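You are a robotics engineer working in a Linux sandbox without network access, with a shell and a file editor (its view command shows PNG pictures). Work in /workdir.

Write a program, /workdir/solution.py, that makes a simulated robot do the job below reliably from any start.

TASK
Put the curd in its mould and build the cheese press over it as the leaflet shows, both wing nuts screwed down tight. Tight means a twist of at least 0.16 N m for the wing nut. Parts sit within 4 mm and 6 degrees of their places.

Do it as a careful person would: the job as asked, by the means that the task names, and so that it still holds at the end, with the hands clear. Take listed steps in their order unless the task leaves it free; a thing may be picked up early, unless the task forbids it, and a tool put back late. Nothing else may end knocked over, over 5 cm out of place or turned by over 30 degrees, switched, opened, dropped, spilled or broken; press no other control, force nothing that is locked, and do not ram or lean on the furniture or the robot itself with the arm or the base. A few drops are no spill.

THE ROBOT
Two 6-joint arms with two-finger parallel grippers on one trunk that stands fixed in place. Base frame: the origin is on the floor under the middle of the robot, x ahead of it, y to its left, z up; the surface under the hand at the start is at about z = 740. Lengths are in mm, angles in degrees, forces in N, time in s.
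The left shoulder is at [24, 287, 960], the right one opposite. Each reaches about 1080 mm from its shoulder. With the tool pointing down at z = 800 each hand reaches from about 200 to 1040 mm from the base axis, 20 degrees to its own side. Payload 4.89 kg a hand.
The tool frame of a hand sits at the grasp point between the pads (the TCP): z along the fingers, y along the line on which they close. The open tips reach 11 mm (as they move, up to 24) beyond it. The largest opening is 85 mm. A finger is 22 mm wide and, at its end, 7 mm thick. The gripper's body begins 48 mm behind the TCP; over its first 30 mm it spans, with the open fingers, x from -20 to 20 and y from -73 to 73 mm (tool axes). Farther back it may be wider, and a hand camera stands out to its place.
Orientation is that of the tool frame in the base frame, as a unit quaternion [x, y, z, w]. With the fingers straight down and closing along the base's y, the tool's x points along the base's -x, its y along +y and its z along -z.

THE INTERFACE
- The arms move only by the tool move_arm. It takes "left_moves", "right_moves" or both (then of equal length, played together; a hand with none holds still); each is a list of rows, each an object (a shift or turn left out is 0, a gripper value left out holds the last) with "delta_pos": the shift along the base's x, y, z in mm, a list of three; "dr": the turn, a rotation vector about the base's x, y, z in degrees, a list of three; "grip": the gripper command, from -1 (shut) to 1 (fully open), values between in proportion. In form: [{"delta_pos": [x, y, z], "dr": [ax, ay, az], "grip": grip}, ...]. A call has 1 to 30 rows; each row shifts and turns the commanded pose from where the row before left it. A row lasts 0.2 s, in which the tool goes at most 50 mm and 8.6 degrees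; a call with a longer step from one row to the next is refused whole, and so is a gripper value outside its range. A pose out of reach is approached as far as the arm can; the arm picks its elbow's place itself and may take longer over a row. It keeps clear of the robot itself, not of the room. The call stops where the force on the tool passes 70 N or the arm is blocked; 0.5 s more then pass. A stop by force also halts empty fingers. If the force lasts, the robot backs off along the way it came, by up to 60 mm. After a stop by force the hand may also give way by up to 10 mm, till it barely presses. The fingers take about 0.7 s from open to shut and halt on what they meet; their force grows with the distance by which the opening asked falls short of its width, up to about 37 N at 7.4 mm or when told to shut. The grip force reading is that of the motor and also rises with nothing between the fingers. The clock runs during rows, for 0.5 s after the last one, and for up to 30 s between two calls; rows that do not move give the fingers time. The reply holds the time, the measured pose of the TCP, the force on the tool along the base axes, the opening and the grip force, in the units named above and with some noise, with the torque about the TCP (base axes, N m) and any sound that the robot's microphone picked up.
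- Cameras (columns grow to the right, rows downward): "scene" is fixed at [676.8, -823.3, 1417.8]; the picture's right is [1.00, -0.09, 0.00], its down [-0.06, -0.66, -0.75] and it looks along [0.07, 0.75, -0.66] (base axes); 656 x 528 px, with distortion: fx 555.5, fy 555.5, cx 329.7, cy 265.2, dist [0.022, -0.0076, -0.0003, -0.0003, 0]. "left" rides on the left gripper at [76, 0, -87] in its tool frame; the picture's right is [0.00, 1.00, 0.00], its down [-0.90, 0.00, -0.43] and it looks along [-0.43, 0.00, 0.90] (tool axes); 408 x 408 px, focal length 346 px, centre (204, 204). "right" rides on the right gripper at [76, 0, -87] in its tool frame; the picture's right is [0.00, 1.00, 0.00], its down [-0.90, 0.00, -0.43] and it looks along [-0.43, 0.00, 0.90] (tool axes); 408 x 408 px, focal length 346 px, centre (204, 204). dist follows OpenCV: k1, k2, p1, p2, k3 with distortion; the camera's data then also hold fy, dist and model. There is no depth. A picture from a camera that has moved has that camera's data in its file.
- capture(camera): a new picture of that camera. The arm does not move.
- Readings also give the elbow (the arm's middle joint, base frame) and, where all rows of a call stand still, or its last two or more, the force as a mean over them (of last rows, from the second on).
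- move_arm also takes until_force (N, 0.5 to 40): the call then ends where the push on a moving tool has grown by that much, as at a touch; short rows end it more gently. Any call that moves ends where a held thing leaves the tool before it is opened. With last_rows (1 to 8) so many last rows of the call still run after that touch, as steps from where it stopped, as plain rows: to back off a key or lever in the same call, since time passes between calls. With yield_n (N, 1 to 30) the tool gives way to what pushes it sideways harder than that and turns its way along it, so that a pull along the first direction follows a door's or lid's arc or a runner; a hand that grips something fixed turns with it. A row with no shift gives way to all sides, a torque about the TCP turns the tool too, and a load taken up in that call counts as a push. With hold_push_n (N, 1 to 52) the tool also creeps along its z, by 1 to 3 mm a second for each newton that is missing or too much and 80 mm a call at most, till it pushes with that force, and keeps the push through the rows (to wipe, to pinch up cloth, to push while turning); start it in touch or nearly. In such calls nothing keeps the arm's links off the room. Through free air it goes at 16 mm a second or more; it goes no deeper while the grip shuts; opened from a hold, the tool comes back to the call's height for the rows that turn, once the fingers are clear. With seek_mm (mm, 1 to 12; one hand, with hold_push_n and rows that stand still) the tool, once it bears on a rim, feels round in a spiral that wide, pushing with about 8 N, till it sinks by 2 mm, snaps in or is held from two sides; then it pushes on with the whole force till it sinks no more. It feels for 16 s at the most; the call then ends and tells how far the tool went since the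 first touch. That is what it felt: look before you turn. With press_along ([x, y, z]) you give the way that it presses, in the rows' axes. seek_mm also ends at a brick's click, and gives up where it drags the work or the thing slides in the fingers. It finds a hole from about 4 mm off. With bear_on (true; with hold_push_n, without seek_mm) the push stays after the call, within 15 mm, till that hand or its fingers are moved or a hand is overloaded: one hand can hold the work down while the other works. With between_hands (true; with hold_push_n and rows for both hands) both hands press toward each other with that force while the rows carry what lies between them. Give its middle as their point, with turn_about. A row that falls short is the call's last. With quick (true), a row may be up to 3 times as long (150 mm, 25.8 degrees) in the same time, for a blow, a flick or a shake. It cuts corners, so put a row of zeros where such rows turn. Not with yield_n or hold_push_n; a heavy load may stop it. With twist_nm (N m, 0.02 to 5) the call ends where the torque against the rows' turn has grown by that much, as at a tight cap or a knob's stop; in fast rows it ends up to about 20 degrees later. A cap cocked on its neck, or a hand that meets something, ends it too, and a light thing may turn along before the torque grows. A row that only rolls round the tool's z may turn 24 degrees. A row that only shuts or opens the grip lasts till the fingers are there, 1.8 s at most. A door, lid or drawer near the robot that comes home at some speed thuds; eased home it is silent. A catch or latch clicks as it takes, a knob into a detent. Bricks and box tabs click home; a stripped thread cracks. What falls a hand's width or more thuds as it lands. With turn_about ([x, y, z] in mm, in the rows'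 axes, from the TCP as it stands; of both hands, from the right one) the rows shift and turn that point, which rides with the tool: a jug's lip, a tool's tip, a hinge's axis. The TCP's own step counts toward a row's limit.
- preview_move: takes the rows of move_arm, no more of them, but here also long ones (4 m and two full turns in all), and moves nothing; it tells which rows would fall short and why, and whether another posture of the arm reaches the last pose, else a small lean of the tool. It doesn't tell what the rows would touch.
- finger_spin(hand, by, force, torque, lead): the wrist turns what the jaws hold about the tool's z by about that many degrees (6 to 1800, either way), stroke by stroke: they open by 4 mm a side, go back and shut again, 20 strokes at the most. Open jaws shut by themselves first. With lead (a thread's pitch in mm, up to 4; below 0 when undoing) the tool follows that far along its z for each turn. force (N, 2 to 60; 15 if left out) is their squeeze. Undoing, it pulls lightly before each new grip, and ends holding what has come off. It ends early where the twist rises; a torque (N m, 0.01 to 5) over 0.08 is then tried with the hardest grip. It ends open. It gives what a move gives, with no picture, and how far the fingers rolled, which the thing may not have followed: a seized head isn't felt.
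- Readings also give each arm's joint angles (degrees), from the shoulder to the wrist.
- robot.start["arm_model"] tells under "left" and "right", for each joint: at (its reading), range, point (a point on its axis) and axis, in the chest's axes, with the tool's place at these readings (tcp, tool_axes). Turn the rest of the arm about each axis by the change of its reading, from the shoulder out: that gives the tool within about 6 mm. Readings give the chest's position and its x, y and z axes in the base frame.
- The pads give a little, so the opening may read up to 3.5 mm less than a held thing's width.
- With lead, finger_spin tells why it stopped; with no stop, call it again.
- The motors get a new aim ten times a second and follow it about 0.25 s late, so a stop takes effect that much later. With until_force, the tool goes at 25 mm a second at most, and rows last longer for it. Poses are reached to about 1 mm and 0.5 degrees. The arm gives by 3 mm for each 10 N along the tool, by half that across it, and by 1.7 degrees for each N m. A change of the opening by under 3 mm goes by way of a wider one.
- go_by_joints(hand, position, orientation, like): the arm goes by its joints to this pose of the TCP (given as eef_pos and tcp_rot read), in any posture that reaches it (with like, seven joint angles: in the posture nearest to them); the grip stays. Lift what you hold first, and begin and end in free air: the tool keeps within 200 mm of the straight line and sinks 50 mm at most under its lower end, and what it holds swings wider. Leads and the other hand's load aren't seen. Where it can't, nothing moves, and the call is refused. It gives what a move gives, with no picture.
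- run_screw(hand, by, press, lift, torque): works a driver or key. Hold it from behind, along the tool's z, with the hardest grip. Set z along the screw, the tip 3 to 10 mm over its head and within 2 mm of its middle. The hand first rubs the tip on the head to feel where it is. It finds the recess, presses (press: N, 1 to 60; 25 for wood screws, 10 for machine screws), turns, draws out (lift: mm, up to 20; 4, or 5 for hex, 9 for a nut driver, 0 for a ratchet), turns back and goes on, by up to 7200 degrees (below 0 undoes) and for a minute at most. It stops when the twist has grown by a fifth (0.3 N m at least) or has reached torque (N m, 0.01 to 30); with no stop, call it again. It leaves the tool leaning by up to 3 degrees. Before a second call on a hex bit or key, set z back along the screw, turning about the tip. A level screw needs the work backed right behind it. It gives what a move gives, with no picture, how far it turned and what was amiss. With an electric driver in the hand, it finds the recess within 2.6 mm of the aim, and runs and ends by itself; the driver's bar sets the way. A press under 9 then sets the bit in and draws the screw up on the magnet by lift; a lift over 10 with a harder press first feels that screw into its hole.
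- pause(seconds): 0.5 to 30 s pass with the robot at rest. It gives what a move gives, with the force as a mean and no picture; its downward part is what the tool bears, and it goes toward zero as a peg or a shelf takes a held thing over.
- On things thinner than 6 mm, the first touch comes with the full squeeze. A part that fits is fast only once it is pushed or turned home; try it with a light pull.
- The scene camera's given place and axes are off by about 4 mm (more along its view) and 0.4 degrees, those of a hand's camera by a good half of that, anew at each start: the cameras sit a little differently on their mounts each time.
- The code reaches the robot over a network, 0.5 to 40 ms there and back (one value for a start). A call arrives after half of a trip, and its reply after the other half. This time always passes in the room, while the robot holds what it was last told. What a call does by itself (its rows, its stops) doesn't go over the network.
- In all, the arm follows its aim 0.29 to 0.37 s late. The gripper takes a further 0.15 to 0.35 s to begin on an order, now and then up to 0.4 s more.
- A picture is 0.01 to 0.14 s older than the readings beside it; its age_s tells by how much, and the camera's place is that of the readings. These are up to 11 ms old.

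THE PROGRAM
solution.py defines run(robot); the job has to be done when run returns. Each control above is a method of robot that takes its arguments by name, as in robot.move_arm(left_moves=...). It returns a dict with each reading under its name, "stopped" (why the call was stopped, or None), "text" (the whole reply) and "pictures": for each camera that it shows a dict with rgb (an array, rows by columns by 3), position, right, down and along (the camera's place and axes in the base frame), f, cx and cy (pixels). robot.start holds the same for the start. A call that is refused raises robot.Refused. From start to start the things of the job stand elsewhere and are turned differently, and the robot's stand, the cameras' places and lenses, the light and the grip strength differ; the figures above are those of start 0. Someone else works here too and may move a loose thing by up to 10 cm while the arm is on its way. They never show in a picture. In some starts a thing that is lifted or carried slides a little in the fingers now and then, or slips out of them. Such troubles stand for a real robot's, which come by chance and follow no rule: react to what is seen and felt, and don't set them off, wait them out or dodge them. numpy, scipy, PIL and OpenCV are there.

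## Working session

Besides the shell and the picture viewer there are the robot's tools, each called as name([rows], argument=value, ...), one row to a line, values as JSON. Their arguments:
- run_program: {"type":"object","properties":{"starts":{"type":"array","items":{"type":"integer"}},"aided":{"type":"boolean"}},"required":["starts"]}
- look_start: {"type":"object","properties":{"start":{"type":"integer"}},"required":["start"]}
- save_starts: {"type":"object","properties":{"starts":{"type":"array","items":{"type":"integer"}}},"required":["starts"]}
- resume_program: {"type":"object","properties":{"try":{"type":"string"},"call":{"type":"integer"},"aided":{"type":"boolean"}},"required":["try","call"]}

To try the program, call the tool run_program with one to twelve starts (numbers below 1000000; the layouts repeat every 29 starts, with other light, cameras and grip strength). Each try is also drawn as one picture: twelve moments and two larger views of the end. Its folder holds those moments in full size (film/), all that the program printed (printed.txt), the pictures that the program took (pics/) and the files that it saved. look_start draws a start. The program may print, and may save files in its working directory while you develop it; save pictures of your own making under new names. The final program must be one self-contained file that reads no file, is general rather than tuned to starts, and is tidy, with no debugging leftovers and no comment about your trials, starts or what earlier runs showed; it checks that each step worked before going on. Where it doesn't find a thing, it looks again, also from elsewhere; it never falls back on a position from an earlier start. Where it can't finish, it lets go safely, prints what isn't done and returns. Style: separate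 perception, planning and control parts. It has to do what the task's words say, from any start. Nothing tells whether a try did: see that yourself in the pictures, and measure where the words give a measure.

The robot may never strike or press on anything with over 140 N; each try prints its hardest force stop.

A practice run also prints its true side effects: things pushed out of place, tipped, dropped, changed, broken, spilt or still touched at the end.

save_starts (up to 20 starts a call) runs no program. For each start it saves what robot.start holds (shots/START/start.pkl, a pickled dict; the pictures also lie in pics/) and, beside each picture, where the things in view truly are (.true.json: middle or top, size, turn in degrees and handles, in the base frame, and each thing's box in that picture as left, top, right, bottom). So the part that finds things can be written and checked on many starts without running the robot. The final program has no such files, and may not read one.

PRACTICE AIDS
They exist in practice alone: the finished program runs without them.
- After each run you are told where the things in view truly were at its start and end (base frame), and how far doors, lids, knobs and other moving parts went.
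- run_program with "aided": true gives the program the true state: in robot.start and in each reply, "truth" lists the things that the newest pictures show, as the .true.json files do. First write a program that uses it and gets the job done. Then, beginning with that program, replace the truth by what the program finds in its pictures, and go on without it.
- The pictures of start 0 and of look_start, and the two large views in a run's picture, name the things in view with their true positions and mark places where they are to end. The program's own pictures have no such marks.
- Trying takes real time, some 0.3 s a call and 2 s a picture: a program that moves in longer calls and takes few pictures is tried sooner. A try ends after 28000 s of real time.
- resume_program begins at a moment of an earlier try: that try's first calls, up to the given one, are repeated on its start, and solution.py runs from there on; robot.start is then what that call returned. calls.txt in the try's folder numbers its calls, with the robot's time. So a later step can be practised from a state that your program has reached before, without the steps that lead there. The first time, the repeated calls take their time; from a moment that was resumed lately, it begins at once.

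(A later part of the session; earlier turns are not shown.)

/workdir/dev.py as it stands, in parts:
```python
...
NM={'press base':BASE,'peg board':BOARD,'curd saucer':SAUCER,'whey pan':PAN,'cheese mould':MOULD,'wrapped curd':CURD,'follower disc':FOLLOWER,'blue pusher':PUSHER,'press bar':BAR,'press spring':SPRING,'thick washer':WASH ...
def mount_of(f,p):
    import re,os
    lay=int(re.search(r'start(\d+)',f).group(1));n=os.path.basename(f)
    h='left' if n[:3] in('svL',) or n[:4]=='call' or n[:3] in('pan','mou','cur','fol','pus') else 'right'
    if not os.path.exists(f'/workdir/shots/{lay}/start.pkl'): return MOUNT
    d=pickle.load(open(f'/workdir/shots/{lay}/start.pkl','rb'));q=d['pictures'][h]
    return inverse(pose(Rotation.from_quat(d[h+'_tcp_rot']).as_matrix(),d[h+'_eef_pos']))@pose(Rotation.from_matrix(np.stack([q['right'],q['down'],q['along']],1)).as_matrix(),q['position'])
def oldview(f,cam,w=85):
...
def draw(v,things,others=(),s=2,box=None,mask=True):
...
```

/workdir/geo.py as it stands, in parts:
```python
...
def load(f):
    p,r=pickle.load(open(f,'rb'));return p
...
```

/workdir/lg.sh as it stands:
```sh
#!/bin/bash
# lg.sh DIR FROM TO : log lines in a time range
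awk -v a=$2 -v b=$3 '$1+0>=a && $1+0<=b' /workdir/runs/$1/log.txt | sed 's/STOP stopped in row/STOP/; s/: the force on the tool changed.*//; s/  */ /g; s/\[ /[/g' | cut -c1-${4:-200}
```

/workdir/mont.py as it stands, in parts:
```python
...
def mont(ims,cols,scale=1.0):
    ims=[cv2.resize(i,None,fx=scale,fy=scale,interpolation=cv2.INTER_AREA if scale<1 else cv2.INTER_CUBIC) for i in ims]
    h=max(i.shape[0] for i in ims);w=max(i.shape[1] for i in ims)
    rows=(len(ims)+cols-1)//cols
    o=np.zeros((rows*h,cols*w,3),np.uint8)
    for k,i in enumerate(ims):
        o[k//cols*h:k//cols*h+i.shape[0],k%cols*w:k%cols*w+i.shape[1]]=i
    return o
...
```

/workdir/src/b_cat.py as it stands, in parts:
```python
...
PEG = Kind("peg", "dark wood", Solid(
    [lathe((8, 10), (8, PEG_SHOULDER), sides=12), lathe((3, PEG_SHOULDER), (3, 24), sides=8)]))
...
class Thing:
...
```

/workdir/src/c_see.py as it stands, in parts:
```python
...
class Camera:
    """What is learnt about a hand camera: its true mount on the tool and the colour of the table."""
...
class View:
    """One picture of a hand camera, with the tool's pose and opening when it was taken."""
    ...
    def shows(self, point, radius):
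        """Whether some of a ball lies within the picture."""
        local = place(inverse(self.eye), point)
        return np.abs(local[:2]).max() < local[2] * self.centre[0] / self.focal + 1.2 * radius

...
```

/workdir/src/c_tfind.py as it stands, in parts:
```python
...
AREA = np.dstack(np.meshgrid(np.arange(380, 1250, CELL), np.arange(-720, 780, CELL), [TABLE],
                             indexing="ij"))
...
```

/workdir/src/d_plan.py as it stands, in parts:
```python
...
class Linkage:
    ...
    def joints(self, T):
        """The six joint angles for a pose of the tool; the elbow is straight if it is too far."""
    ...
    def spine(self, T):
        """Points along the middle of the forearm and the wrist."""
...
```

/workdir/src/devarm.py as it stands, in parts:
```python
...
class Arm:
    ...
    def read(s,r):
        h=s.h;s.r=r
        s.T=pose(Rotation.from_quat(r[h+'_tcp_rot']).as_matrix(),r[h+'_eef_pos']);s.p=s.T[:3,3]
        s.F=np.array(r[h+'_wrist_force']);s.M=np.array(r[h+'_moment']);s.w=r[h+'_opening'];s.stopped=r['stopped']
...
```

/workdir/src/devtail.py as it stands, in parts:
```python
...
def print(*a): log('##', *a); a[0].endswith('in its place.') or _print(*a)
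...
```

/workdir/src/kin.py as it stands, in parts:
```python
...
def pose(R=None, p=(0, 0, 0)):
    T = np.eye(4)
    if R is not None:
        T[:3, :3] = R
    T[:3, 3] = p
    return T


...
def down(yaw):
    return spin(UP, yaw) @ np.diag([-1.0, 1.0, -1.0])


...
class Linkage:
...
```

```bash
cd /workdir && ls runs/016_start24 | grep -v '^v[0-9]' | head -20; ls runs/016_start24/film | head -20; ./lg.sh 016_start53 259 320 | head -70
```

```text
bench.pkl
calls.txt
film
film.png
log.txt
pics
printed.txt
solution.py
00_0s.png
01_38s.png
02_86s.png
03_126s.png
04_196s.png
05_309s.png
06_429s.png
07_659s.png
08_776s.png
09_908s.png
10_1134s.png
11_1287s.png
 259.5 c110 l n22 d[191.1 -264. -258.4] a23.9 -> [639.4 216.1 815. ] F[0.6 0.6 0.5] M[0.02, -0.02, 0.0] w22.6 g0.0 
 260.5 c112 look v033 [639.2 216.1 814.9] F[0.9 0.9 0.5] M[-0.01, -0.06, 0.0]
 260.5 c112 refit 0.0s pan q0.80 [631.7 145.1 750.5] z740.0 tilt0.0 yaw10.8 | err[-0.3 1.1 -0.5] foot740.0 tilt0 yaw-96.0
 261.5 c113 l n1 d[-1.5 1.2 -1.9] a1.0 -> [637.6 217.4 811.8] F[1.1 0.6 -0.4] M[0.0, 0.0, -0.01] w22.6 g0.1 
 264.6 c114 l n12 d[-1.9 -17.1 -41. ] a0.4 {'until_force': 5} -> [636.2 200.6 769.3] F[-0.4 0.2 -0.1] M[0.0, 0.03, -0.01] w22.6 g0.1 
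 265.6 c116 look v034 [636.2 200.6 769.2] F[0.2 0.5 0.1] M[-0.02, -0.01, -0.01]
 265.6 c116 refit 0.0s pan q0.88 [631.6 144.9 750.5] z740.0 tilt0.0 yaw14.8 | err[-0.4 0.9 -0.5] foot740.0 tilt0 yaw-96.0
 266.5 c117 l n1 d[-3.1 -0.3 1.1] a3.0 -> [632.9 200.8 769.9] F[1.2 0.4 -0.9] M[0.02, -0.02, -0.02] w22.6 g0.0 
 267.4 c118 l n1 d[-0.8 -0.4 0.6] a0.8 -> [632.5 200.4 770. ] F[0.9 -0.2 0.3] M[0.05, -0.02, -0.02] w22.6 g0.0 
 268.3 c119 l n1 d[-0.5 -0.2 0.6] a0.4 -> [632.4 199.9 771.3] F[-0.1 0.4 -0.7] M[-0.02, 0.03, -0.01] w22.6 g0.0 
 269.2 c120 l n1 d[-0.4 0.2 -0.4] a0.2 -> [632.4 199.9 771.2] F[1. 0.7 -0.2] M[0.04, -0.01, 0.0] w22.6 g0.2 
 270.0 c121 l n1 d[-0.4 0.2 -0.3] a0.3 -> [631.8 201. 771.2] F[-0.7 0.3 -0.6] M[0.0, 0.03, 0.03] w22.6 g0.1 
 270.9 c122 l n1 d[-0. -0.6 -0.3] a0.1 -> [632. 199.5 770.9] F[-0.3 -0.4 0.5] M[-0.01, 0.01, -0.04] w22.6 g0.0 
 271.8 c123 l n1 d[-0.2 0.5 -0.1] a0.1 -> [632. 200.9 771. ] F[0.8 0.8 0.2] M[0.0, 0.01, 0.01] w22.6 g0.0 
 273.3 c124 l n1 d[0. 0. 0.] a0.0 -> [632.3 200.7 771.5] F[0.2 0. 2. ] M[-0.22, 0.0, -0.02] w5.1 g28.4 
 274.8 c125 l n4 d[0. 0. 15.] a0.0 {'until_force': 12.0} -> [631.7 200.6 786.3] F[-1.1 0.6 -0.5] M[0.06, -0.04, 0.01] w4.6 g28.0 
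 274.8 c125 > put_on pan
 280.0 c126 l n22 d[114.8 -206.6 46.5] a11.0 -> [748.4 -7.6 830.6] F[0.4 -0.8 -0.7] M[0.02, 0.0, -0.01] w4.6 g28.3 
 281.0 c128 look v035 [748.2 -7.6 830.5] F[-0.4 1.1 -0.3] M[0.07, 0.02, -0.02]
 281.0 c128 refit_held 0.1s pan q0.50 [738.4 -71.2 802.4] z791.9 tilt4.7 yaw-15.9 | err[-0.6 -11.2 -4.6] foot793.0 tilt4 yaw-107.0
 281.0 c128 refit 0.0s base q0.58 [736.3 -61. 850. ] z740.0 tilt0.0 yaw38.6 | err[0.3 -1. 0. ] foot740.0 tilt0 yaw39.0
 282.6 c129 l n4 d[-5.6 9. -7.4] a6.5 {'until_force': 3.0} -> [741.6 2.3 824.5] F[-0.1 0.2 -0.9] M[0.07, 0.02, 0.02] w4.6 g27.7 
 283.4 c130 l n1 d[0.7 -0.6 -1. ] a0.1 -> [742.6 1.2 824. ] F[0.3 0.4 -0.8] M[0.03, -0.01, 0.0] w4.6 g28.7 
 283.4 c130 > lower pan
 284.7 c131 l n3 d[0. 0. -8.9] a0.0 {'until_force': 3.0} -> [741.7 2. 815.9] F[-0.4 0.4 0.2] M[-0.04, 0.01, -0.02] w4.6 g28.2 
 285.6 c132 l n1 d[0. 0. -2.5] a0.0 {'until_force': 3.0} -> [741.6 2.6 813.4] F[1.3 -0.6 1.8] M[-0.18, -0.12, 0.06] w4.6 g28.2 
 287.1 c133 l n1 d[0. 0. 0.] a0.0 -> [740.7 1.8 812.3] F[0.4 0.8 -0.3] M[0.0, -0.01, 0.0] w13.8 g0.1 
 288.6 c134 l n4 d[4.6 15. 42.2] a0.0 -> [745.4 15.3 853.1] F[0.2 0.4 0.2] M[0.02, 0.01, 0.0] w13.8 g0.1 
 288.6 c134 > check_seated pan pan
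 289.6 c136 look v036 [745.3 15.2 852.8] F[-0.8 1.2 0.1] M[-0.04, -0.01, -0.04]
 289.6 c136 refit 0.0s base q0.48 [736.8 -60.6 850. ] z740.0 tilt0.0 yaw38.5 | err[0.8 -0.6 0. ] foot740.0 tilt0 yaw39.0
 289.6 c136 refit 0.0s pan q0.17 [736.5 -60.7 784.5] z774.0 tilt0.0 yaw-17.6 | err[1.5 -10.7 -2.5] foot773.0 tilt4 yaw-103.0
 289.6 c136 > inspect pan
 296.2 c137 l n29 d[-295.3 464.8 217.2] a21.2 -> [451.3 483.2 1071.4] F[-0.9 -0.8 -0.7] M[-0.01, -0.01, -0.02] w13.8 g0.0 
 303.0 c138 r n30 d[285. 407.5 -70.9] a79.9 -> [738.5 -70.9 999.2] F[0. 0.6 -0.5] M[-0.01, -0.01, -0.01] w85.4 g0.0 
 304.4 c139 r n4 d[0. 0. -120.] a0.0 -> [735.7 -70. 877.8] F[0.4 -0.8 -0.7] M[0.0, 0.01, -0.02] w85.4 g0.1 
 305.5 c141 look v037 [735.6 -70.2 877.9] F[-0.1 -0.5 -0.2] M[-0.01, -0.02, 0.02]
 309.0 c142 r n14 d[-10.2 9.6 3.2] a79.9 -> [726.7 -60.5 882.5] F[0.3 0.2 -0.1] M[-0.01, 0.0, 0.0] w85.4 g0.0 
 310.0 c144 look v038 [726.7 -60.7 882.6] F[-0.6 -0.1 -0.5] M[-0.01, -0.02, 0.01]
 314.8 c145 r n20 d[12. 11.2 -1.5] a99.9 -> [738.4 -50. 879.6] F[0.9 -0.6 -0.9] M[-0.01, 0.0, -0.01] w85.4 g0.0 
 315.8 c147 look v039 [738.5 -50. 879.9] F[-0.1 0.5 0.7] M[0.01, 0.02, 0.01]
 315.8 c147 recognise 1.3s pan q0.90 [734.5 -49.7 786.6] z776.1 tilt3.5 yaw113.1 | err[-0.5 0.3 -0.4] foot773.0 tilt4 yaw-103.0
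 315.8 c147 ## The pan is off its place.
 315.8 c147 > fill pan
 315.8 c147 ## The job has to stop: no hand can reach the place of the pan.
 315.8 c147 > finish
```

```bash
cd /workdir && cat >> dev.py <<'EOF'
KN={k.name:k for k in list(NM.values())+[PEG]}
def look(run,n):
    """dev look -> view, things, load, truth things"""
    b=f'/workdir/runs/{run}/v{n:03d}';d=pickle.load(open(b+'.pkl','rb'));c=Camera();c.mount,c.table_colour=d['mount'],d['colour']
    v=View(dict(rgb=cv2.imread(b+'.png')[:,:,::-1],f=d['f'],cx=d['centre'][0]+.5,cy=d['centre'][1]+.5),c,d['tool'],d['opening'])
    th=[Thing(KN[k],p) for k,p in d['things']];v.truth=d['truth'];v.opening=d['opening']
    return v,th,(th[d['load']] if d['load'] is not None else None)
def show(run,ns,out='/workdir/tmp/o.png',cols=3,s=1.5,model=True):
    ims=[]
    for n in ns:
        v,th,ld=look(run,n);im=draw(v,[t for t in th if v.shows(t.middle,t.kind.solid.radius)] if model else [],th,2,mask=False);cv2.putText(im,str(n),(5,30),0,1,(255,255,255),2);ims.append(im)
    cv2.imwrite(out,mont(ims,cols,s/2))
EOF
cat mont.py; export OMP_NUM_THREADS=1 OPENBLAS_NUM_THREADS=1; python3 -c "
exec(open('dev.py').read())
show('016_start53',[33,34,35,36],cols=2,s=1.6)
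"; python3 mont.py tmp/p.png 2 1 runs/016_start24/film/06_429s.png runs/016_start24/film/07_659s.png
```

```text
import cv2,numpy as np,sys
def mont(ims,cols,scale=1.0):
    ims=[cv2.resize(i,None,fx=scale,fy=scale,interpolation=cv2.INTER_AREA if scale<1 else cv2.INTER_CUBIC) for i in ims]
    h=max(i.shape[0] for i in ims);w=max(i.shape[1] for i in ims)
    rows=(len(ims)+cols-1)//cols
    o=np.zeros((rows*h,cols*w,3),np.uint8)
    for k,i in enumerate(ims):
        o[k//cols*h:k//cols*h+i.shape[0],k%cols*w:k%cols*w+i.shape[1]]=i
    return o
if __name__=='__main__':
    out,cols,sc=sys.argv[1],int(sys.argv[2]),float(sys.argv[3])
    ims=[]
    for f in sys.argv[4:]:
        i=cv2.imread(f); cv2.putText(i,'/'.join(f.split('/')[-3:])[-32:],(3,14),0,0.45,(0,255,255),1); ims.append(i)
    cv2.imwrite(out,mont(ims,cols,sc))
```

View /workdir/tmp/o.png

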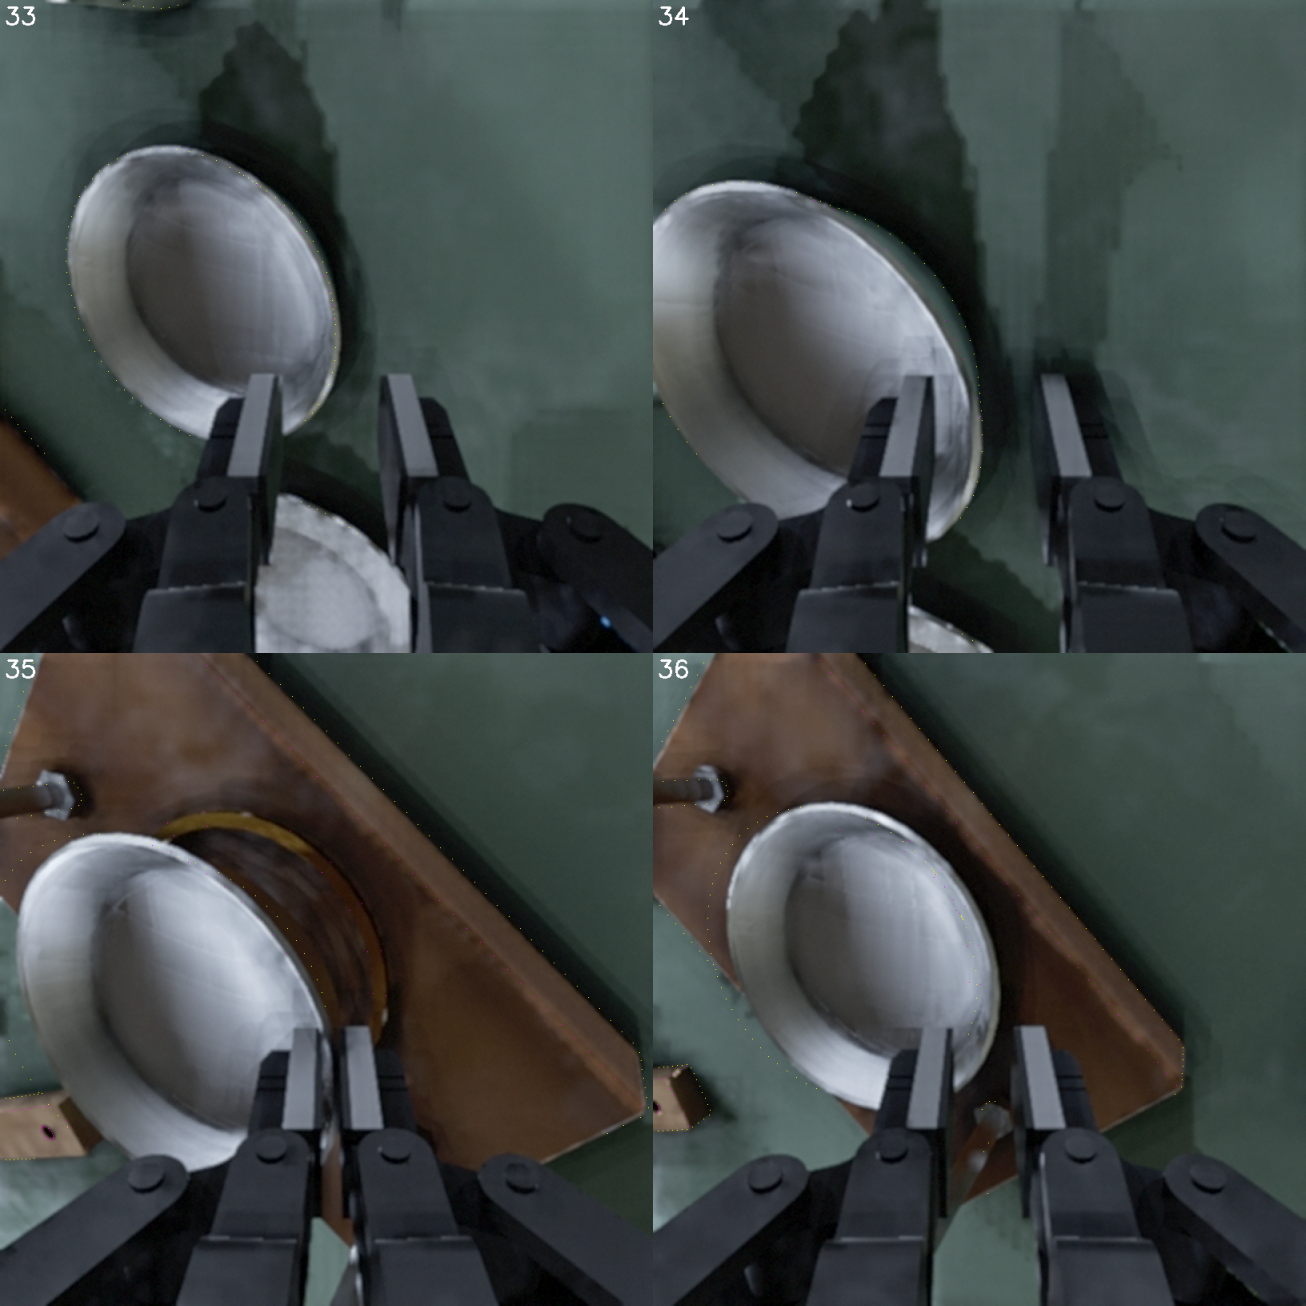

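View /workdir/tmp/p.png

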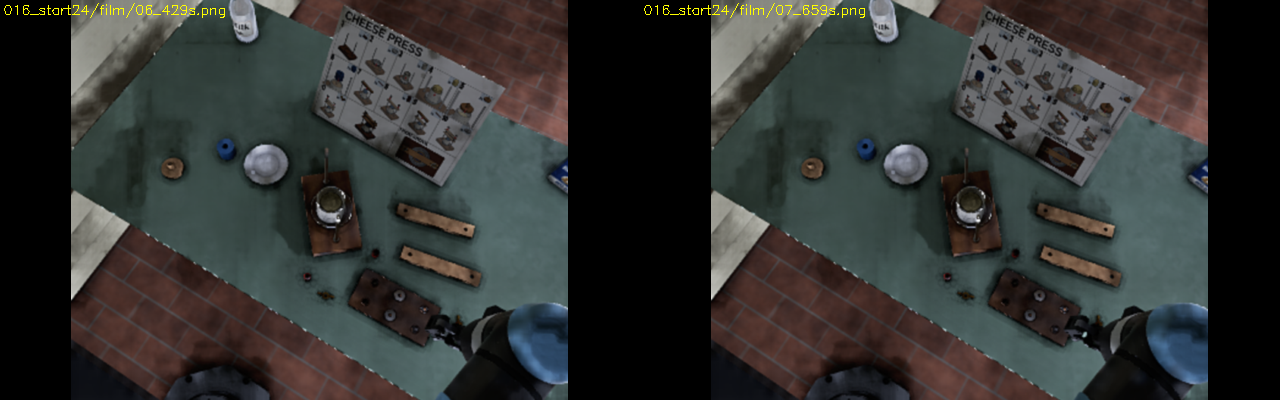

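```bash
cd /workdir && grep -n "> fill" runs/016_start25/log.txt | head -3; awk '/> fill pan/{f=1} f' runs/016_start25/log.txt | grep -v " n1 d" | head -64 | sed 's/STOP stopped in row/STOP/; s/: the force on the tool changed.*//; s/  */ /g; s/\[ /[/g' | cut -c1-190
```

```text
145: 325.0 c150 > fill pan
176: 363.6 c173 > fill mould
270: 484.2 c258 > fill mould
 325.0 c150 > fill pan
 325.0 c150 > pinch pan w4/23 lean23
 331.9 c151 r n20 d[-65.9 -173.7 250.4] a119.7 -> [451.8 -479.3 1069.1] F[0.1 -0.3 -0.4] M[0.03, -0.04, -0.01] w85.2 g0.0 
 336.9 c152 l n17 d[113.9 -133.1 -257.3] a34.0 -> [562.2 350.4 810.4] F[0.2 -0.1 -0.8] M[0.01, -0.02, -0.02] w23.9 g0.0 
 338.0 c154 look v047 [562.2 350.3 810.3] F[-0.4 0.7 -0.3] M[0.0, 0.02, 0.0]
 338.0 c154 refit 0.0s pan q0.75 [594.7 282.7 750.5] z740.0 tilt0.0 yaw-4.6 | err[-0.3 0.7 -0.5] foot740.0 tilt0 yaw174.0
 342.1 c156 l n12 d[7.8 -15.9 -41.5] a0.1 {'until_force': 5} -> [571.3 331. 771.2] F[-0.2 -0.3 0.4] M[0.01, 0.0, -0.01] w23.9 g0.0 
 343.1 c158 look v048 [571.2 331.1 771.2] F[-0.6 0. 0.3] M[-0.01, -0.02, 0.03]
 343.1 c158 refit 0.0s pan q0.84 [595.1 282.2 750.5] z740.0 tilt0.0 yaw-4.7 | err[0.1 0.2 -0.5] foot740.0 tilt0 yaw174.0
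 347.2 c161 l n4 d[0. 0. 15.] a0.0 {'until_force': 12.0} -> [571.5 332.5 785.4] F[-0.8 0.3 0.2] M[0.03, 0.01, 0.02] w4.1 g31.0 
 347.2 c161 > put_on pan
 353.2 c162 l n26 d[220.2 -219.4 47.4] a40.8 -> [788.2 114.6 832.4] F[-0.5 -1.4 -1.3] M[0.06, -0.04, 0.0] w4.1 g30.5 
 354.3 c164 look v049 [788.1 114.5 832.4] F[-0.6 0.7 -0.7] M[0.05, 0.0, 0.0]
 354.3 c164 refit_held 0.1s pan q0.60 [775.1 59.8 803.1] z792.6 tilt1.3 yaw-16.8 | err[1.1 -3.2 -5.9] foot794.0 tilt4 yaw134.0
 354.3 c164 refit 0.0s base q0.61 [776.7 60. 850. ] z740.0 tilt0.0 yaw114.1 | err[-0.3 -0. 0. ] foot740.0 tilt0 yaw114.0
 355.7 c165 l n3 d[1.5 0.1 -11.5] a1.6 {'until_force': 3.0} -> [792.9 112.7 822.2] F[0.4 0.9 -0.2] M[0.05, 0.04, -0.03] w4.1 g30.5 
 357.5 c167 > lower pan
 358.9 c168 l n3 d[0. 0. -8.3] a0.0 {'until_force': 3.0} -> [789.3 114.6 812.3] F[-0.2 -0.2 -0.5] M[0.02, 0.0, -0.01] w4.1 g30.4 
 362.6 c171 l n4 d[5.3 16.8 41.4] a0.0 -> [794.6 131. 854.8] F[-0.5 -0.2 0. ] M[-0.04, -0.02, 0.03] w14.0 g0.1 
 362.6 c171 > check_seated pan pan
 363.6 c173 look v050 [794.6 130.9 854.7] F[-0.2 -1.3 0.7] M[0.01, -0.01, 0.0]
 363.6 c173 refit 0.0s base q0.64 [776.7 59.8 850. ] z740.0 tilt0.0 yaw114.2 | err[-0.3 -0.2 0. ] foot740.0 tilt0 yaw114.0
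 363.6 c173 refit 0.0s pan q0.51 [775.9 60.7 784.5] z774.0 tilt0.0 yaw-14.8 | err[-0.1 -2.3 -2.5] foot773.0 tilt2 yaw134.0
 363.6 c173 ## The pan is in its place.
 363.6 c173 > fill mould
 363.6 c173 > pinch mould w69/85 lean0
 369.7 c174 l n20 d[-73. 257.6 -11.3] a31.2 -> [718.8 388.8 842.5] F[0.3 -0.5 0.4] M[0.0, 0.02, 0.0] w85.3 g0.0 
 370.7 c176 look v051 [718.6 388.7 842.4] F[0. -0.6 -0.1] M[-0.02, 0.01, -0.01]
 370.7 c176 refit 0.0s mould q0.74 [721.8 388.4 777. ] z740.0 tilt0.0 yaw-9.2 | err[-0.2 -0.6 0. ] foot740.0 tilt0 yaw7.0
 374.6 c178 l n11 d[-0.3 -0.3 -43.9] a0.4 {'until_force': 5} -> [723.3 389.1 799.1] F[-0.2 0.3 0.1] M[0.0, 0.0, 0.03] w85.3 g0.0 
 375.7 c180 look v052 [723.3 389.1 799.1] F[1. -0.5 -0.6] M[0.0, -0.01, 0.01]
 375.7 c180 refit 0.0s mould q0.77 [722.1 388.6 777. ] z740.0 tilt0.0 yaw-10.2 | err[0.1 -0.4 0. ] foot740.0 tilt0 yaw7.0
 383.2 c186 l n4 d[0. 0. 15.] a0.0 {'until_force': 12.0} -> [722. 388.1 813.4] F[-0.5 -0.1 -0.3] M[-0.01, -0.01, 0.01] w69.0 g33.1 
 383.2 c186 > put_on mould
 389.5 c187 l n27 d[55. -328.3 65.4] a20.3 -> [779.1 57.2 881.6] F[-1.2 0.2 -1.2] M[0.01, -0.01, 0.03] w69.0 g33.1 
 390.5 c189 look v053 [779. 57.2 881.7] F[-0.9 -0.5 -0.4] M[-0.01, 0.0, 0.01]
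 390.5 c189 refit_held 0.1s mould q0.73 [778.7 57.4 860. ] z823.0 tilt0.3 yaw-15.6 | err[-0.3 0.4 1. ] foot822.0 tilt0 yaw-13.0
 390.5 c189 refit 0.0s base q0.86 [776. 60. 850.] z740.0 tilt0.0 yaw114.3 | err[-1. -0. 0.] foot740.0 tilt0 yaw114.0
 392.8 c190 l n7 d[-2.7 2.7 -24. ] a0.3 {'until_force': 3.0} -> [774.6 62. 856. ] F[0.4 0.5 -0.1] M[-0.03, 0.03, -0.01] w69.0 g33.2 
 396.4 c194 > lower mould
 397.6 c195 l n2 d[0. 0. -7.3] a0.0 {'until_force': 3.0} -> [775.8 60.1 849.5] F[-0.3 -0.9 -1. ] M[0.05, -0.01, -0.02] w69.0 g33.4 
 399.1 c196 l n4 d[0. 0. -15.3] a0.0 {'until_force': 3.0} -> [775.8 60.1 840.2] F[0.3 0.3 0.7] M[0.01, -0.01, -0.01] w69.0 g33.5 STOP 4 (left hand)
 401.7 c199 look v054 [775.8 60. 840.2] F[0.4 -0.1 0.6] M[0.02, 0.0, -0.03]
 401.7 c199 refit_held 0.1s mould q0.71 [775.4 60.1 818.5] z781.5 tilt0.4 yaw-15.9 | err[0.4 0.1 0.5] foot781.0 tilt0 yaw-13.0
 404.1 c200 l n8 d[0. 0. 29.5] a0.0 {'until_force': 12.0} -> [774.3 59. 869.5] F[1.2 -0.2 -1. ] M[0.02, 0.01, -0.01] w69.0 g33.5 
 404.1 c200 > put_on mould
 406.0 c201 l n5 d[2. 0.9 9.2] a0.4 -> [777. 60.2 878.8] F[-0.7 -0.7 -1.5] M[-0.04, 0.0, 0.03] w69.0 g33.4 
 407.0 c203 look v055 [777. 60.2 878.9] F[1.4 0.1 -0.8] M[0.04, 0.0, -0.01]
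 407.0 c203 refit_held 0.1s mould q0.74 [776.8 60.2 857.2] z820.2 tilt0.3 yaw-15.4 | err[-0.2 0.2 0.2] foot820.0 tilt0 yaw-13.0
 407.0 c203 refit 0.0s base q0.88 [776. 59.8 850. ] z740.0 tilt0.0 yaw114.2 | err[-1. -0.2 0. ] foot740.0 tilt0 yaw114.0
 409.1 c204 l n6 d[-0.8 -0.5 -21.2] a0.5 {'until_force': 3.0} -> [777.3 58.9 858.1] F[0.8 0.5 -0.6] M[-0.03, 0.01, -0.01] w69.0 g32.9 
 410.0 c205 > lower mould
 411.3 c206 l n3 d[0. 0. -8.2] a0.0 {'until_force': 3.0} -> [776.4 61. 848.9] F[-0.1 0.1 -0.4] M[-0.06, 0.0, -0.01] w69.0 g33.2 
 412.8 c207 l n4 d[0. 0. -14.7] a0.0 {'until_force': 3.0} -> [776.6 60.7 840.1] F[-0.4 0.8 0.7] M[0.02, 0.01, 0.0] w69.0 g33.5 STOP 4 (left hand)
 415.4 c210 look v056 [776.5 60.6 840.2] F[0.2 0.6 0.9] M[0.03, 0.01, 0.01]
 415.4 c210 refit_held 0.1s mould q0.71 [776.1 60.7 818.5] z781.5 tilt0.3 yaw-16.0 | err[0.1 -0.3 0.5] foot781.0 tilt0 yaw-13.0
 417.8 c211 l n8 d[0. 0. 29.5] a0.0 {'until_force': 12.0} -> [775.7 60.8 870.7] F[-0.2 0.1 -0.3] M[0.01, -0.01, 0.01] w69.0 g33.3 
 417.8 c211 > put_on mould
 419.6 c212 l n5 d[0.5 -1.1 8. ] a0.3 -> [776.5 59.3 878. ] F[0.1 -0.5 -0.3] M[0.0, -0.02, -0.02] w69.0 g33.2 
 420.7 c214 look v057 [776.6 59.2 878.2] F[0.8 -0.3 -0.4] M[0.0, 0.0, 0.0]
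 420.7 c214 refit_held 0.1s mould q0.74 [776.2 59.3 856.5] z819.5 tilt0.2 yaw-16.0 | err[0.2 0.3 0.5] foot819.0 tilt0 yaw-13.0
 420.7 c214 refit 0.0s base q0.86 [775.9 59.8 850. ] z740.0 tilt0.0 yaw114.2 | err[-1.1 -0.2 0. ] foot740.0 tilt0 yaw114.0
 422.7 c215 l n6 d[-0.5 0.5 -20.5] a0.3 {'until_force': 3.0} -> [777.5 60.8 857.4] F[0.7 -0.6 -0.7] M[0.01, -0.02, 0.02] w69.0 g33.6 
 426.4 c219 > lower mould
```

```bash
cd /workdir && export OMP_NUM_THREADS=1 OPENBLAS_NUM_THREADS=1; cat > tmp/wall.py <<'EOF'
exec(open('dev.py').read())
ims=[];P=[]
for l in range(29):
    d=pickle.load(open(f'shots/{l}/start.pkl','rb'));p=d['pictures']['scene']
    xs,ys=np.meshgrid(np.arange(1400,200,-6.),np.arange(1200,-1200,-6.),indexing='ij')
    W=np.dstack([xs,ys,0*xs+740])-p['position'];L=W@np.stack([p['right'],p['down'],p['along']],1)
    uv=(L[...,:2]/np.maximum(L[...,2:],1)*p['f']+[p['cx'],p['cy']]).astype(np.float32)
    im=cv2.remap(np.ascontiguousarray(p['rgb'][:,:,::-1]),uv,None,cv2.INTER_LINEAR)
    for y in(800,700,-700): cv2.line(im,(int((1200-y)/6),0),(int((1200-y)/6),200),(0,255,255),1)
    cv2.putText(im,str(l),(3,15),0,.6,(255,255,255),2);ims.append(im)
    for f in glob.glob(f'shots/{l}/pics/*scene*.true.json'):
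        t=json.load(open(f));t=t['things'] if isinstance(t,dict) else t
        P+=[u.get('centre') or u.get('middle') for u in t if u['name'] in NM]
P=np.array(P);print(P.min(0),P.max(0))
cv2.imwrite('tmp/o.png',mont(ims[:28],4,0.9))
EOF
python3 tmp/wall.py; python3 -c "
exec(open('dev.py').read())
show('016_start24',[37,38,39,40,41],cols=3,s=1.1,out='tmp/p.png')
"
```

```text
[ 489. -516.  747.] [1030.  608.  850.]
```

View /workdir/tmp/o.png

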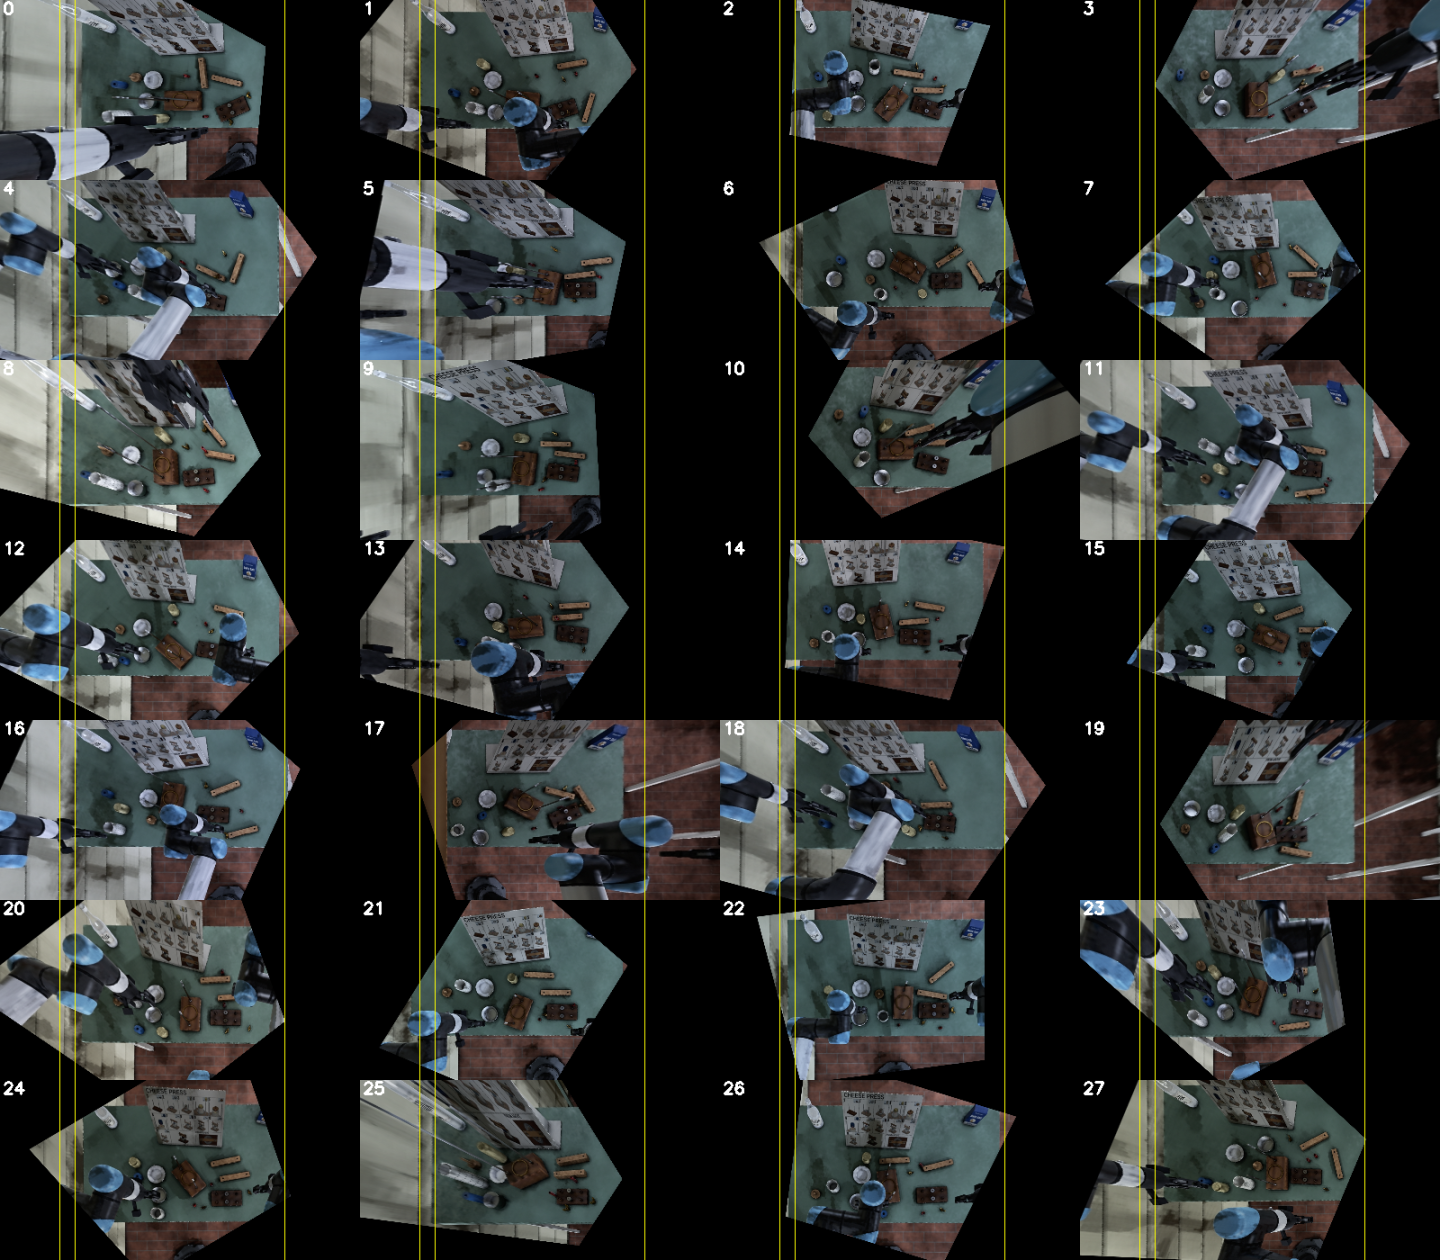

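View /workdir/tmp/p.png

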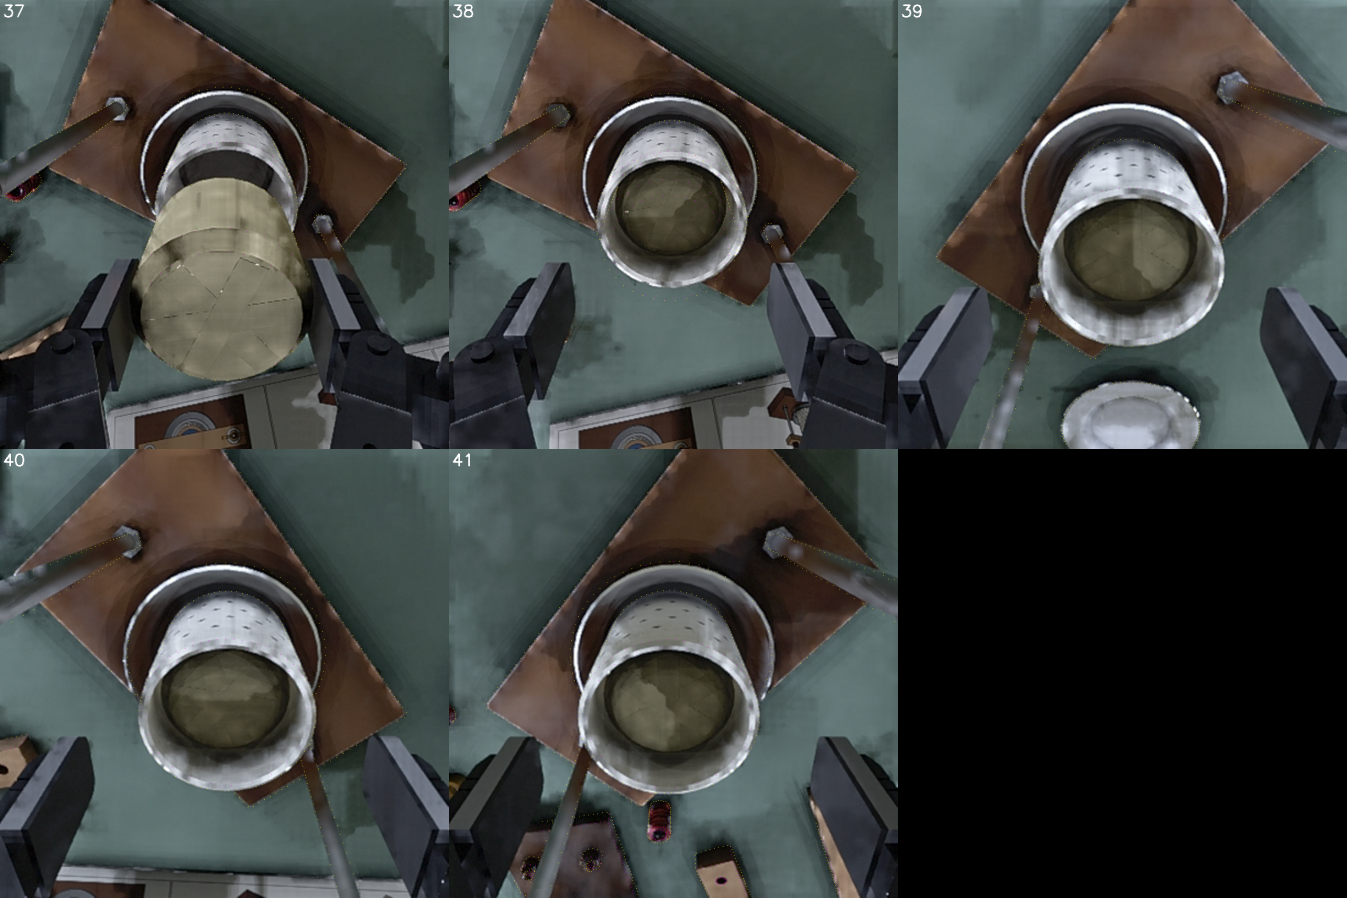

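```bash
cd /workdir && export OMP_NUM_THREADS=1 OPENBLAS_NUM_THREADS=1; cat > tmp/w2.py <<'EOF'
exec(open('dev.py').read())
L=Linkage(np.array([24,287,960.]))
for r in ('016_start24','016_start20'):
    bare,inl,room,th=pickle.load(open(f'runs/{r}/bench.pkl','rb'))
    ys=AREA[...,1][inl>0];print(r,'table y',ys.min(),ys.max())
for p in ([814.1,640.4,868.3],[803,641,880],[822.9,628.7,902.8],[830.8,636.8,910.9]):
    s=L.spine(pose(down(0),p));i=s[:,1].argmax();print(s[i],L.joints(pose(down(0),p)))
import re
for l in range(29):
    d=pickle.load(open(f'shots/{l}/start.pkl','rb'));p=d['pictures']['scene']
    try: bare,inl,room,th=pickle.load(open(f'tmp/bench{l}.pkl','rb'))[:4];e=AREA[...,1][inl>0].max()
    except Exception as x: e=0
    ymax=max(u['centre'][1] for f in glob.glob(f'shots/{l}/pics/*scene*.true.json') for u in (lambda t:t['things'] if isinstance(t,dict) else t)(json.load(open(f))) if u['name'] in NM)
    print(l,np.round(p['position']),e,ymax,np.round(d['left_eef_pos']),end=' | ')
EOF
python3 tmp/w2.py; grep -h "blocked" runs/016_start2[05]/log.txt | cut -c1-220 | head -5; grep -l blocked runs/*/printed.txt runs/*/log.txt | head; cat runs/016_start24/printed.txt | tail -5
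```

```text
016_start24 table y -711.0 648.0
016_start20 table y -714.0 648.0
[ 657.25  698.31 1110.3 ] [-33.    60.    39.13  99.13  90.   -33.  ]
[ 645.7   697.69 1122.  ] [-33.45  57.56  42.12  99.69  90.   -33.45]
[ 667.06  689.27 1144.8 ] [-32.03  59.86  34.32  94.18  90.   -32.03]
[ 674.77  696.89 1152.9 ] [-32.2   62.54  27.91  90.45  90.   -32.2 ]
0 [ 677. -823. 1418.] 648.0 365.0 [ 593.  139. 1031.] | 1 [ 434. -416. 1727.] 759.0 557.0 [ 520.  208. 1092.] | 2 [ 424.  241. 1864.] 699.0 548.0 [ 692.  339. 1042.] | 3 [ 261.  751. 1465.] 747.0 541.0 [ 532.  177. 1101.] | 4 [   -3. -1127.  1984.] 744.0 508.0 [ 624.  122. 1006.] | 5 [ 573. -840. 1419.] 699.0 452.0 [ 552.   95. 1079.] | 6 [ 444. -230. 1907.] 648.0 431.0 [ 474.   22. 1102.] | 7 [ 463. -256. 1797.] 699.0 422.0 [ 651.  198. 1031.] | 8 [ 213. -660. 1284.] 762.0 562.0 [ 587.  194. 1081.] | 9 [ 766. -670. 1471.] 756.0 594.0 [ 503.  246. 1100.] | 10 [ 374.  643. 1479.] 750.0 410.0 [ 622.  169. 1082.] | 11 [   18. -1124.  2089.] 648.0 350.0 [ 557.   58. 1066.] | 12 [ 344. -422. 1745.] 699.0 458.0 [ 551.  101. 1077.] | 13 [ 485. -424. 1607.] 756.0 517.0 [ 535.  286. 1096.] | 14 [ 582.  190. 1848.] 762.0 573.0 [ 630.  267. 1084.] | 15 [ 484. -513. 1725.] 699.0 396.0 [ 547.  124. 1031.] | 16 [ 409. -856. 1936.] 699.0 470.0 [ 569.  206. 1050.] | 17 [ 514.  825. 1640.] 762.0 568.0 [ 568.  259. 1029.] | 18 [   90. -1159.  1991.] 699.0 467.0 [ 630.  137. 1009.] | 19 [ 148.  785. 1409.] 750.0 511.0 [ 652.  250. 1083.] | 20 [ 200. -335. 1698.] 648.0 406.0 [ 556.   74. 1022.] | 21 [ 572. -119. 1817.] 750.0 608.0 [ 582.  281. 1048.] | 22 [ 502.   78. 1878.] 699.0 464.0 [633. 260. 993.] | 23 [  95. -317. 1592.] 699.0 376.0 [ 541.  147. 1022.] | 24 [ 416. -222. 1798.] 648.0 372.0 [ 554.   82. 1080.] | 25 [ 300. -745. 1127.]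 699.0 435.0 [ 526.  193. 1016.] | 26 [ 412.  214. 1864.] 699.0 566.0 [ 523.  202. 1082.] | 27 [ 500. -745. 1589.] 648.0 347.0 [642.  78. 999.] | 28 [  90. -447. 1164.] 699.0 449.0 [ 587.  160. 1018.] |  482.4 c252    l n25 d[ 385.1  170.7 -222.8] a100.0  -> [815.  640.2 867.3] F[ 0.6 -0.7  1.1] M[0.01, 0.04, -0.01] w85.1 g0.2 STOP stopped in row 25 (left hand): the arm was blocked; the commanded pose is now the measure
 641.2 c328    l n25 d[ 408.2  173.1 -223.1] a100.3  -> [827.4 639.4 879. ] F[-0.5 -1.   0.2] M[0.02, -0.01, -0.01] w85.1 g0.1 STOP stopped in row 24 (left hand): the arm was blocked; the commanded pose is now the measur
 799.8 c404    l n25 d[ 398.8  172.4 -219.7] a99.9  -> [826.1 639.8 888.5] F[0.7 0.1 0.7] M[0.02, 0.03, 0.01] w85.1 g0.1 STOP stopped in row 25 (left hand): the arm was blocked; the commanded pose is now the measured one
 958.0 c480    l n24 d[ 383.8  168.6 -220.5] a99.7  -> [813.7 640.  900.2] F[-0.1 -0.7 -0.2] M[0.0, 0.01, 0.02] w85.1 g0.1 STOP stopped in row 23 (left hand): the arm was blocked; the commanded pose is now the measured o
1119.3 c556    l n25 d[ 395.8  169.9 -221.2] a100.2  -> [819.3 640.1 909.4] F[ 0.8 -0.5  1.2] M[0.01, -0.01, 0.01] w85.1 g0.1 STOP stopped in row 23 (left hand): the arm was blocked; the commanded pose is now the measure
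runs/016_start20/log.txt
runs/016_start24/log.txt
The left arm was held up on its way.
The left arm was held up on its way.
The left arm was held up on its way.
The job has to stop: a step has failed too often.
Not done: fitting a curd, fitting a follower, fitting a pusher, fitting a bar, fitting a spring, fitting a spring, fitting a bar, fitting a washer, fitting a washer, fitting a wing nut, fitting a wing nut, tightening a wing nut, tightening a wing nut.
```

```bash
cd /workdir && python3 mont.py tmp/p.png 3 0.85 shots/17/pics/*scene*.png shots/0/pics/*scene*.png shots/16/pics/*scene*.png shots/9/pics/*scene*.png shots/25/pics/*scene*.png shots/13/pics/*scene*.png
```

```text
(no output)
```

View /workdir/tmp/p.png

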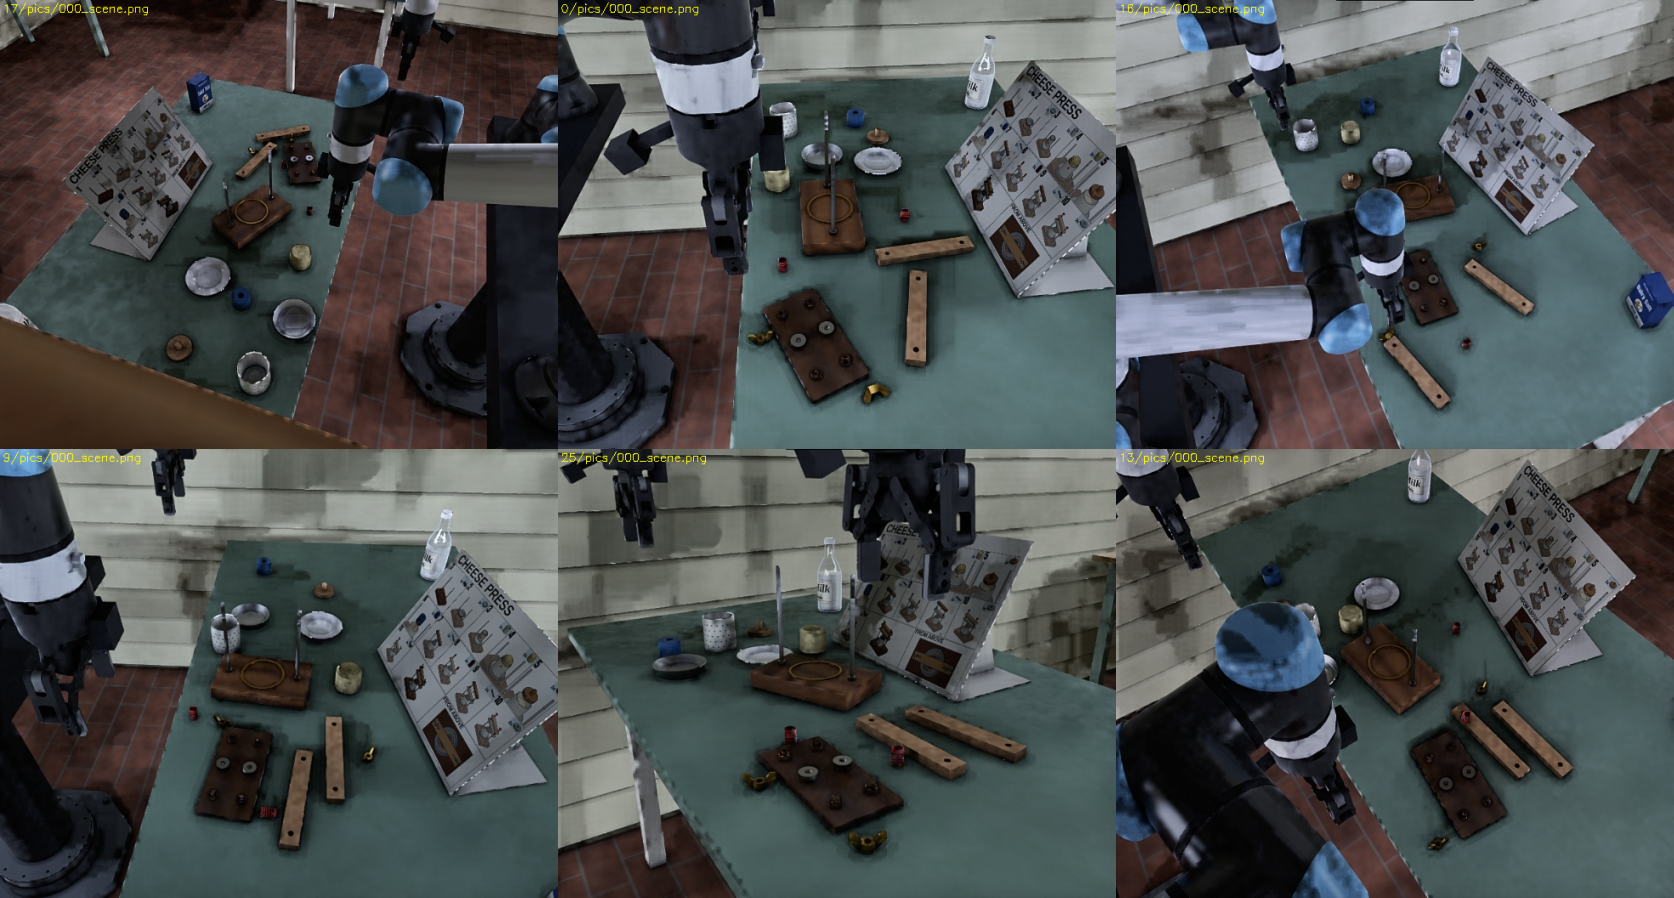

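```bash
cd /workdir && grep -n -i "twist\|spin\|dr" src/t1.py | cut -c1-220 | head; ls -d runs/013*; for d in runs/013*; do grep -i -n "twist\|spin\|turn" $d/printed.txt | tail -5 | cut -c1-330; done | head -20
```

```text
24:        Rm=down(yaw);y=Rm[:,1];Rm=spin(np.cross(UP,y),23)@Rm
59:        r=a.rows([dict(dr=[0,0,-deg/n],delta_pos=[0,0,-dz/n])]*n,**k);a.show(f'turn{deg}');return r
68:        r=turn(R,180,1,twist_nm=0.25)
76:        r=robot.finger_spin(hand='right',by=720,force=20,torque=0.25,lead=2);R.read(r);R.aim=R.T.copy();R.show('spin');log([l for l in r['text'].split('\n') if not l.startswith(('left','right','chest'))]);tru(R,'nut1'
runs/013_start24
```

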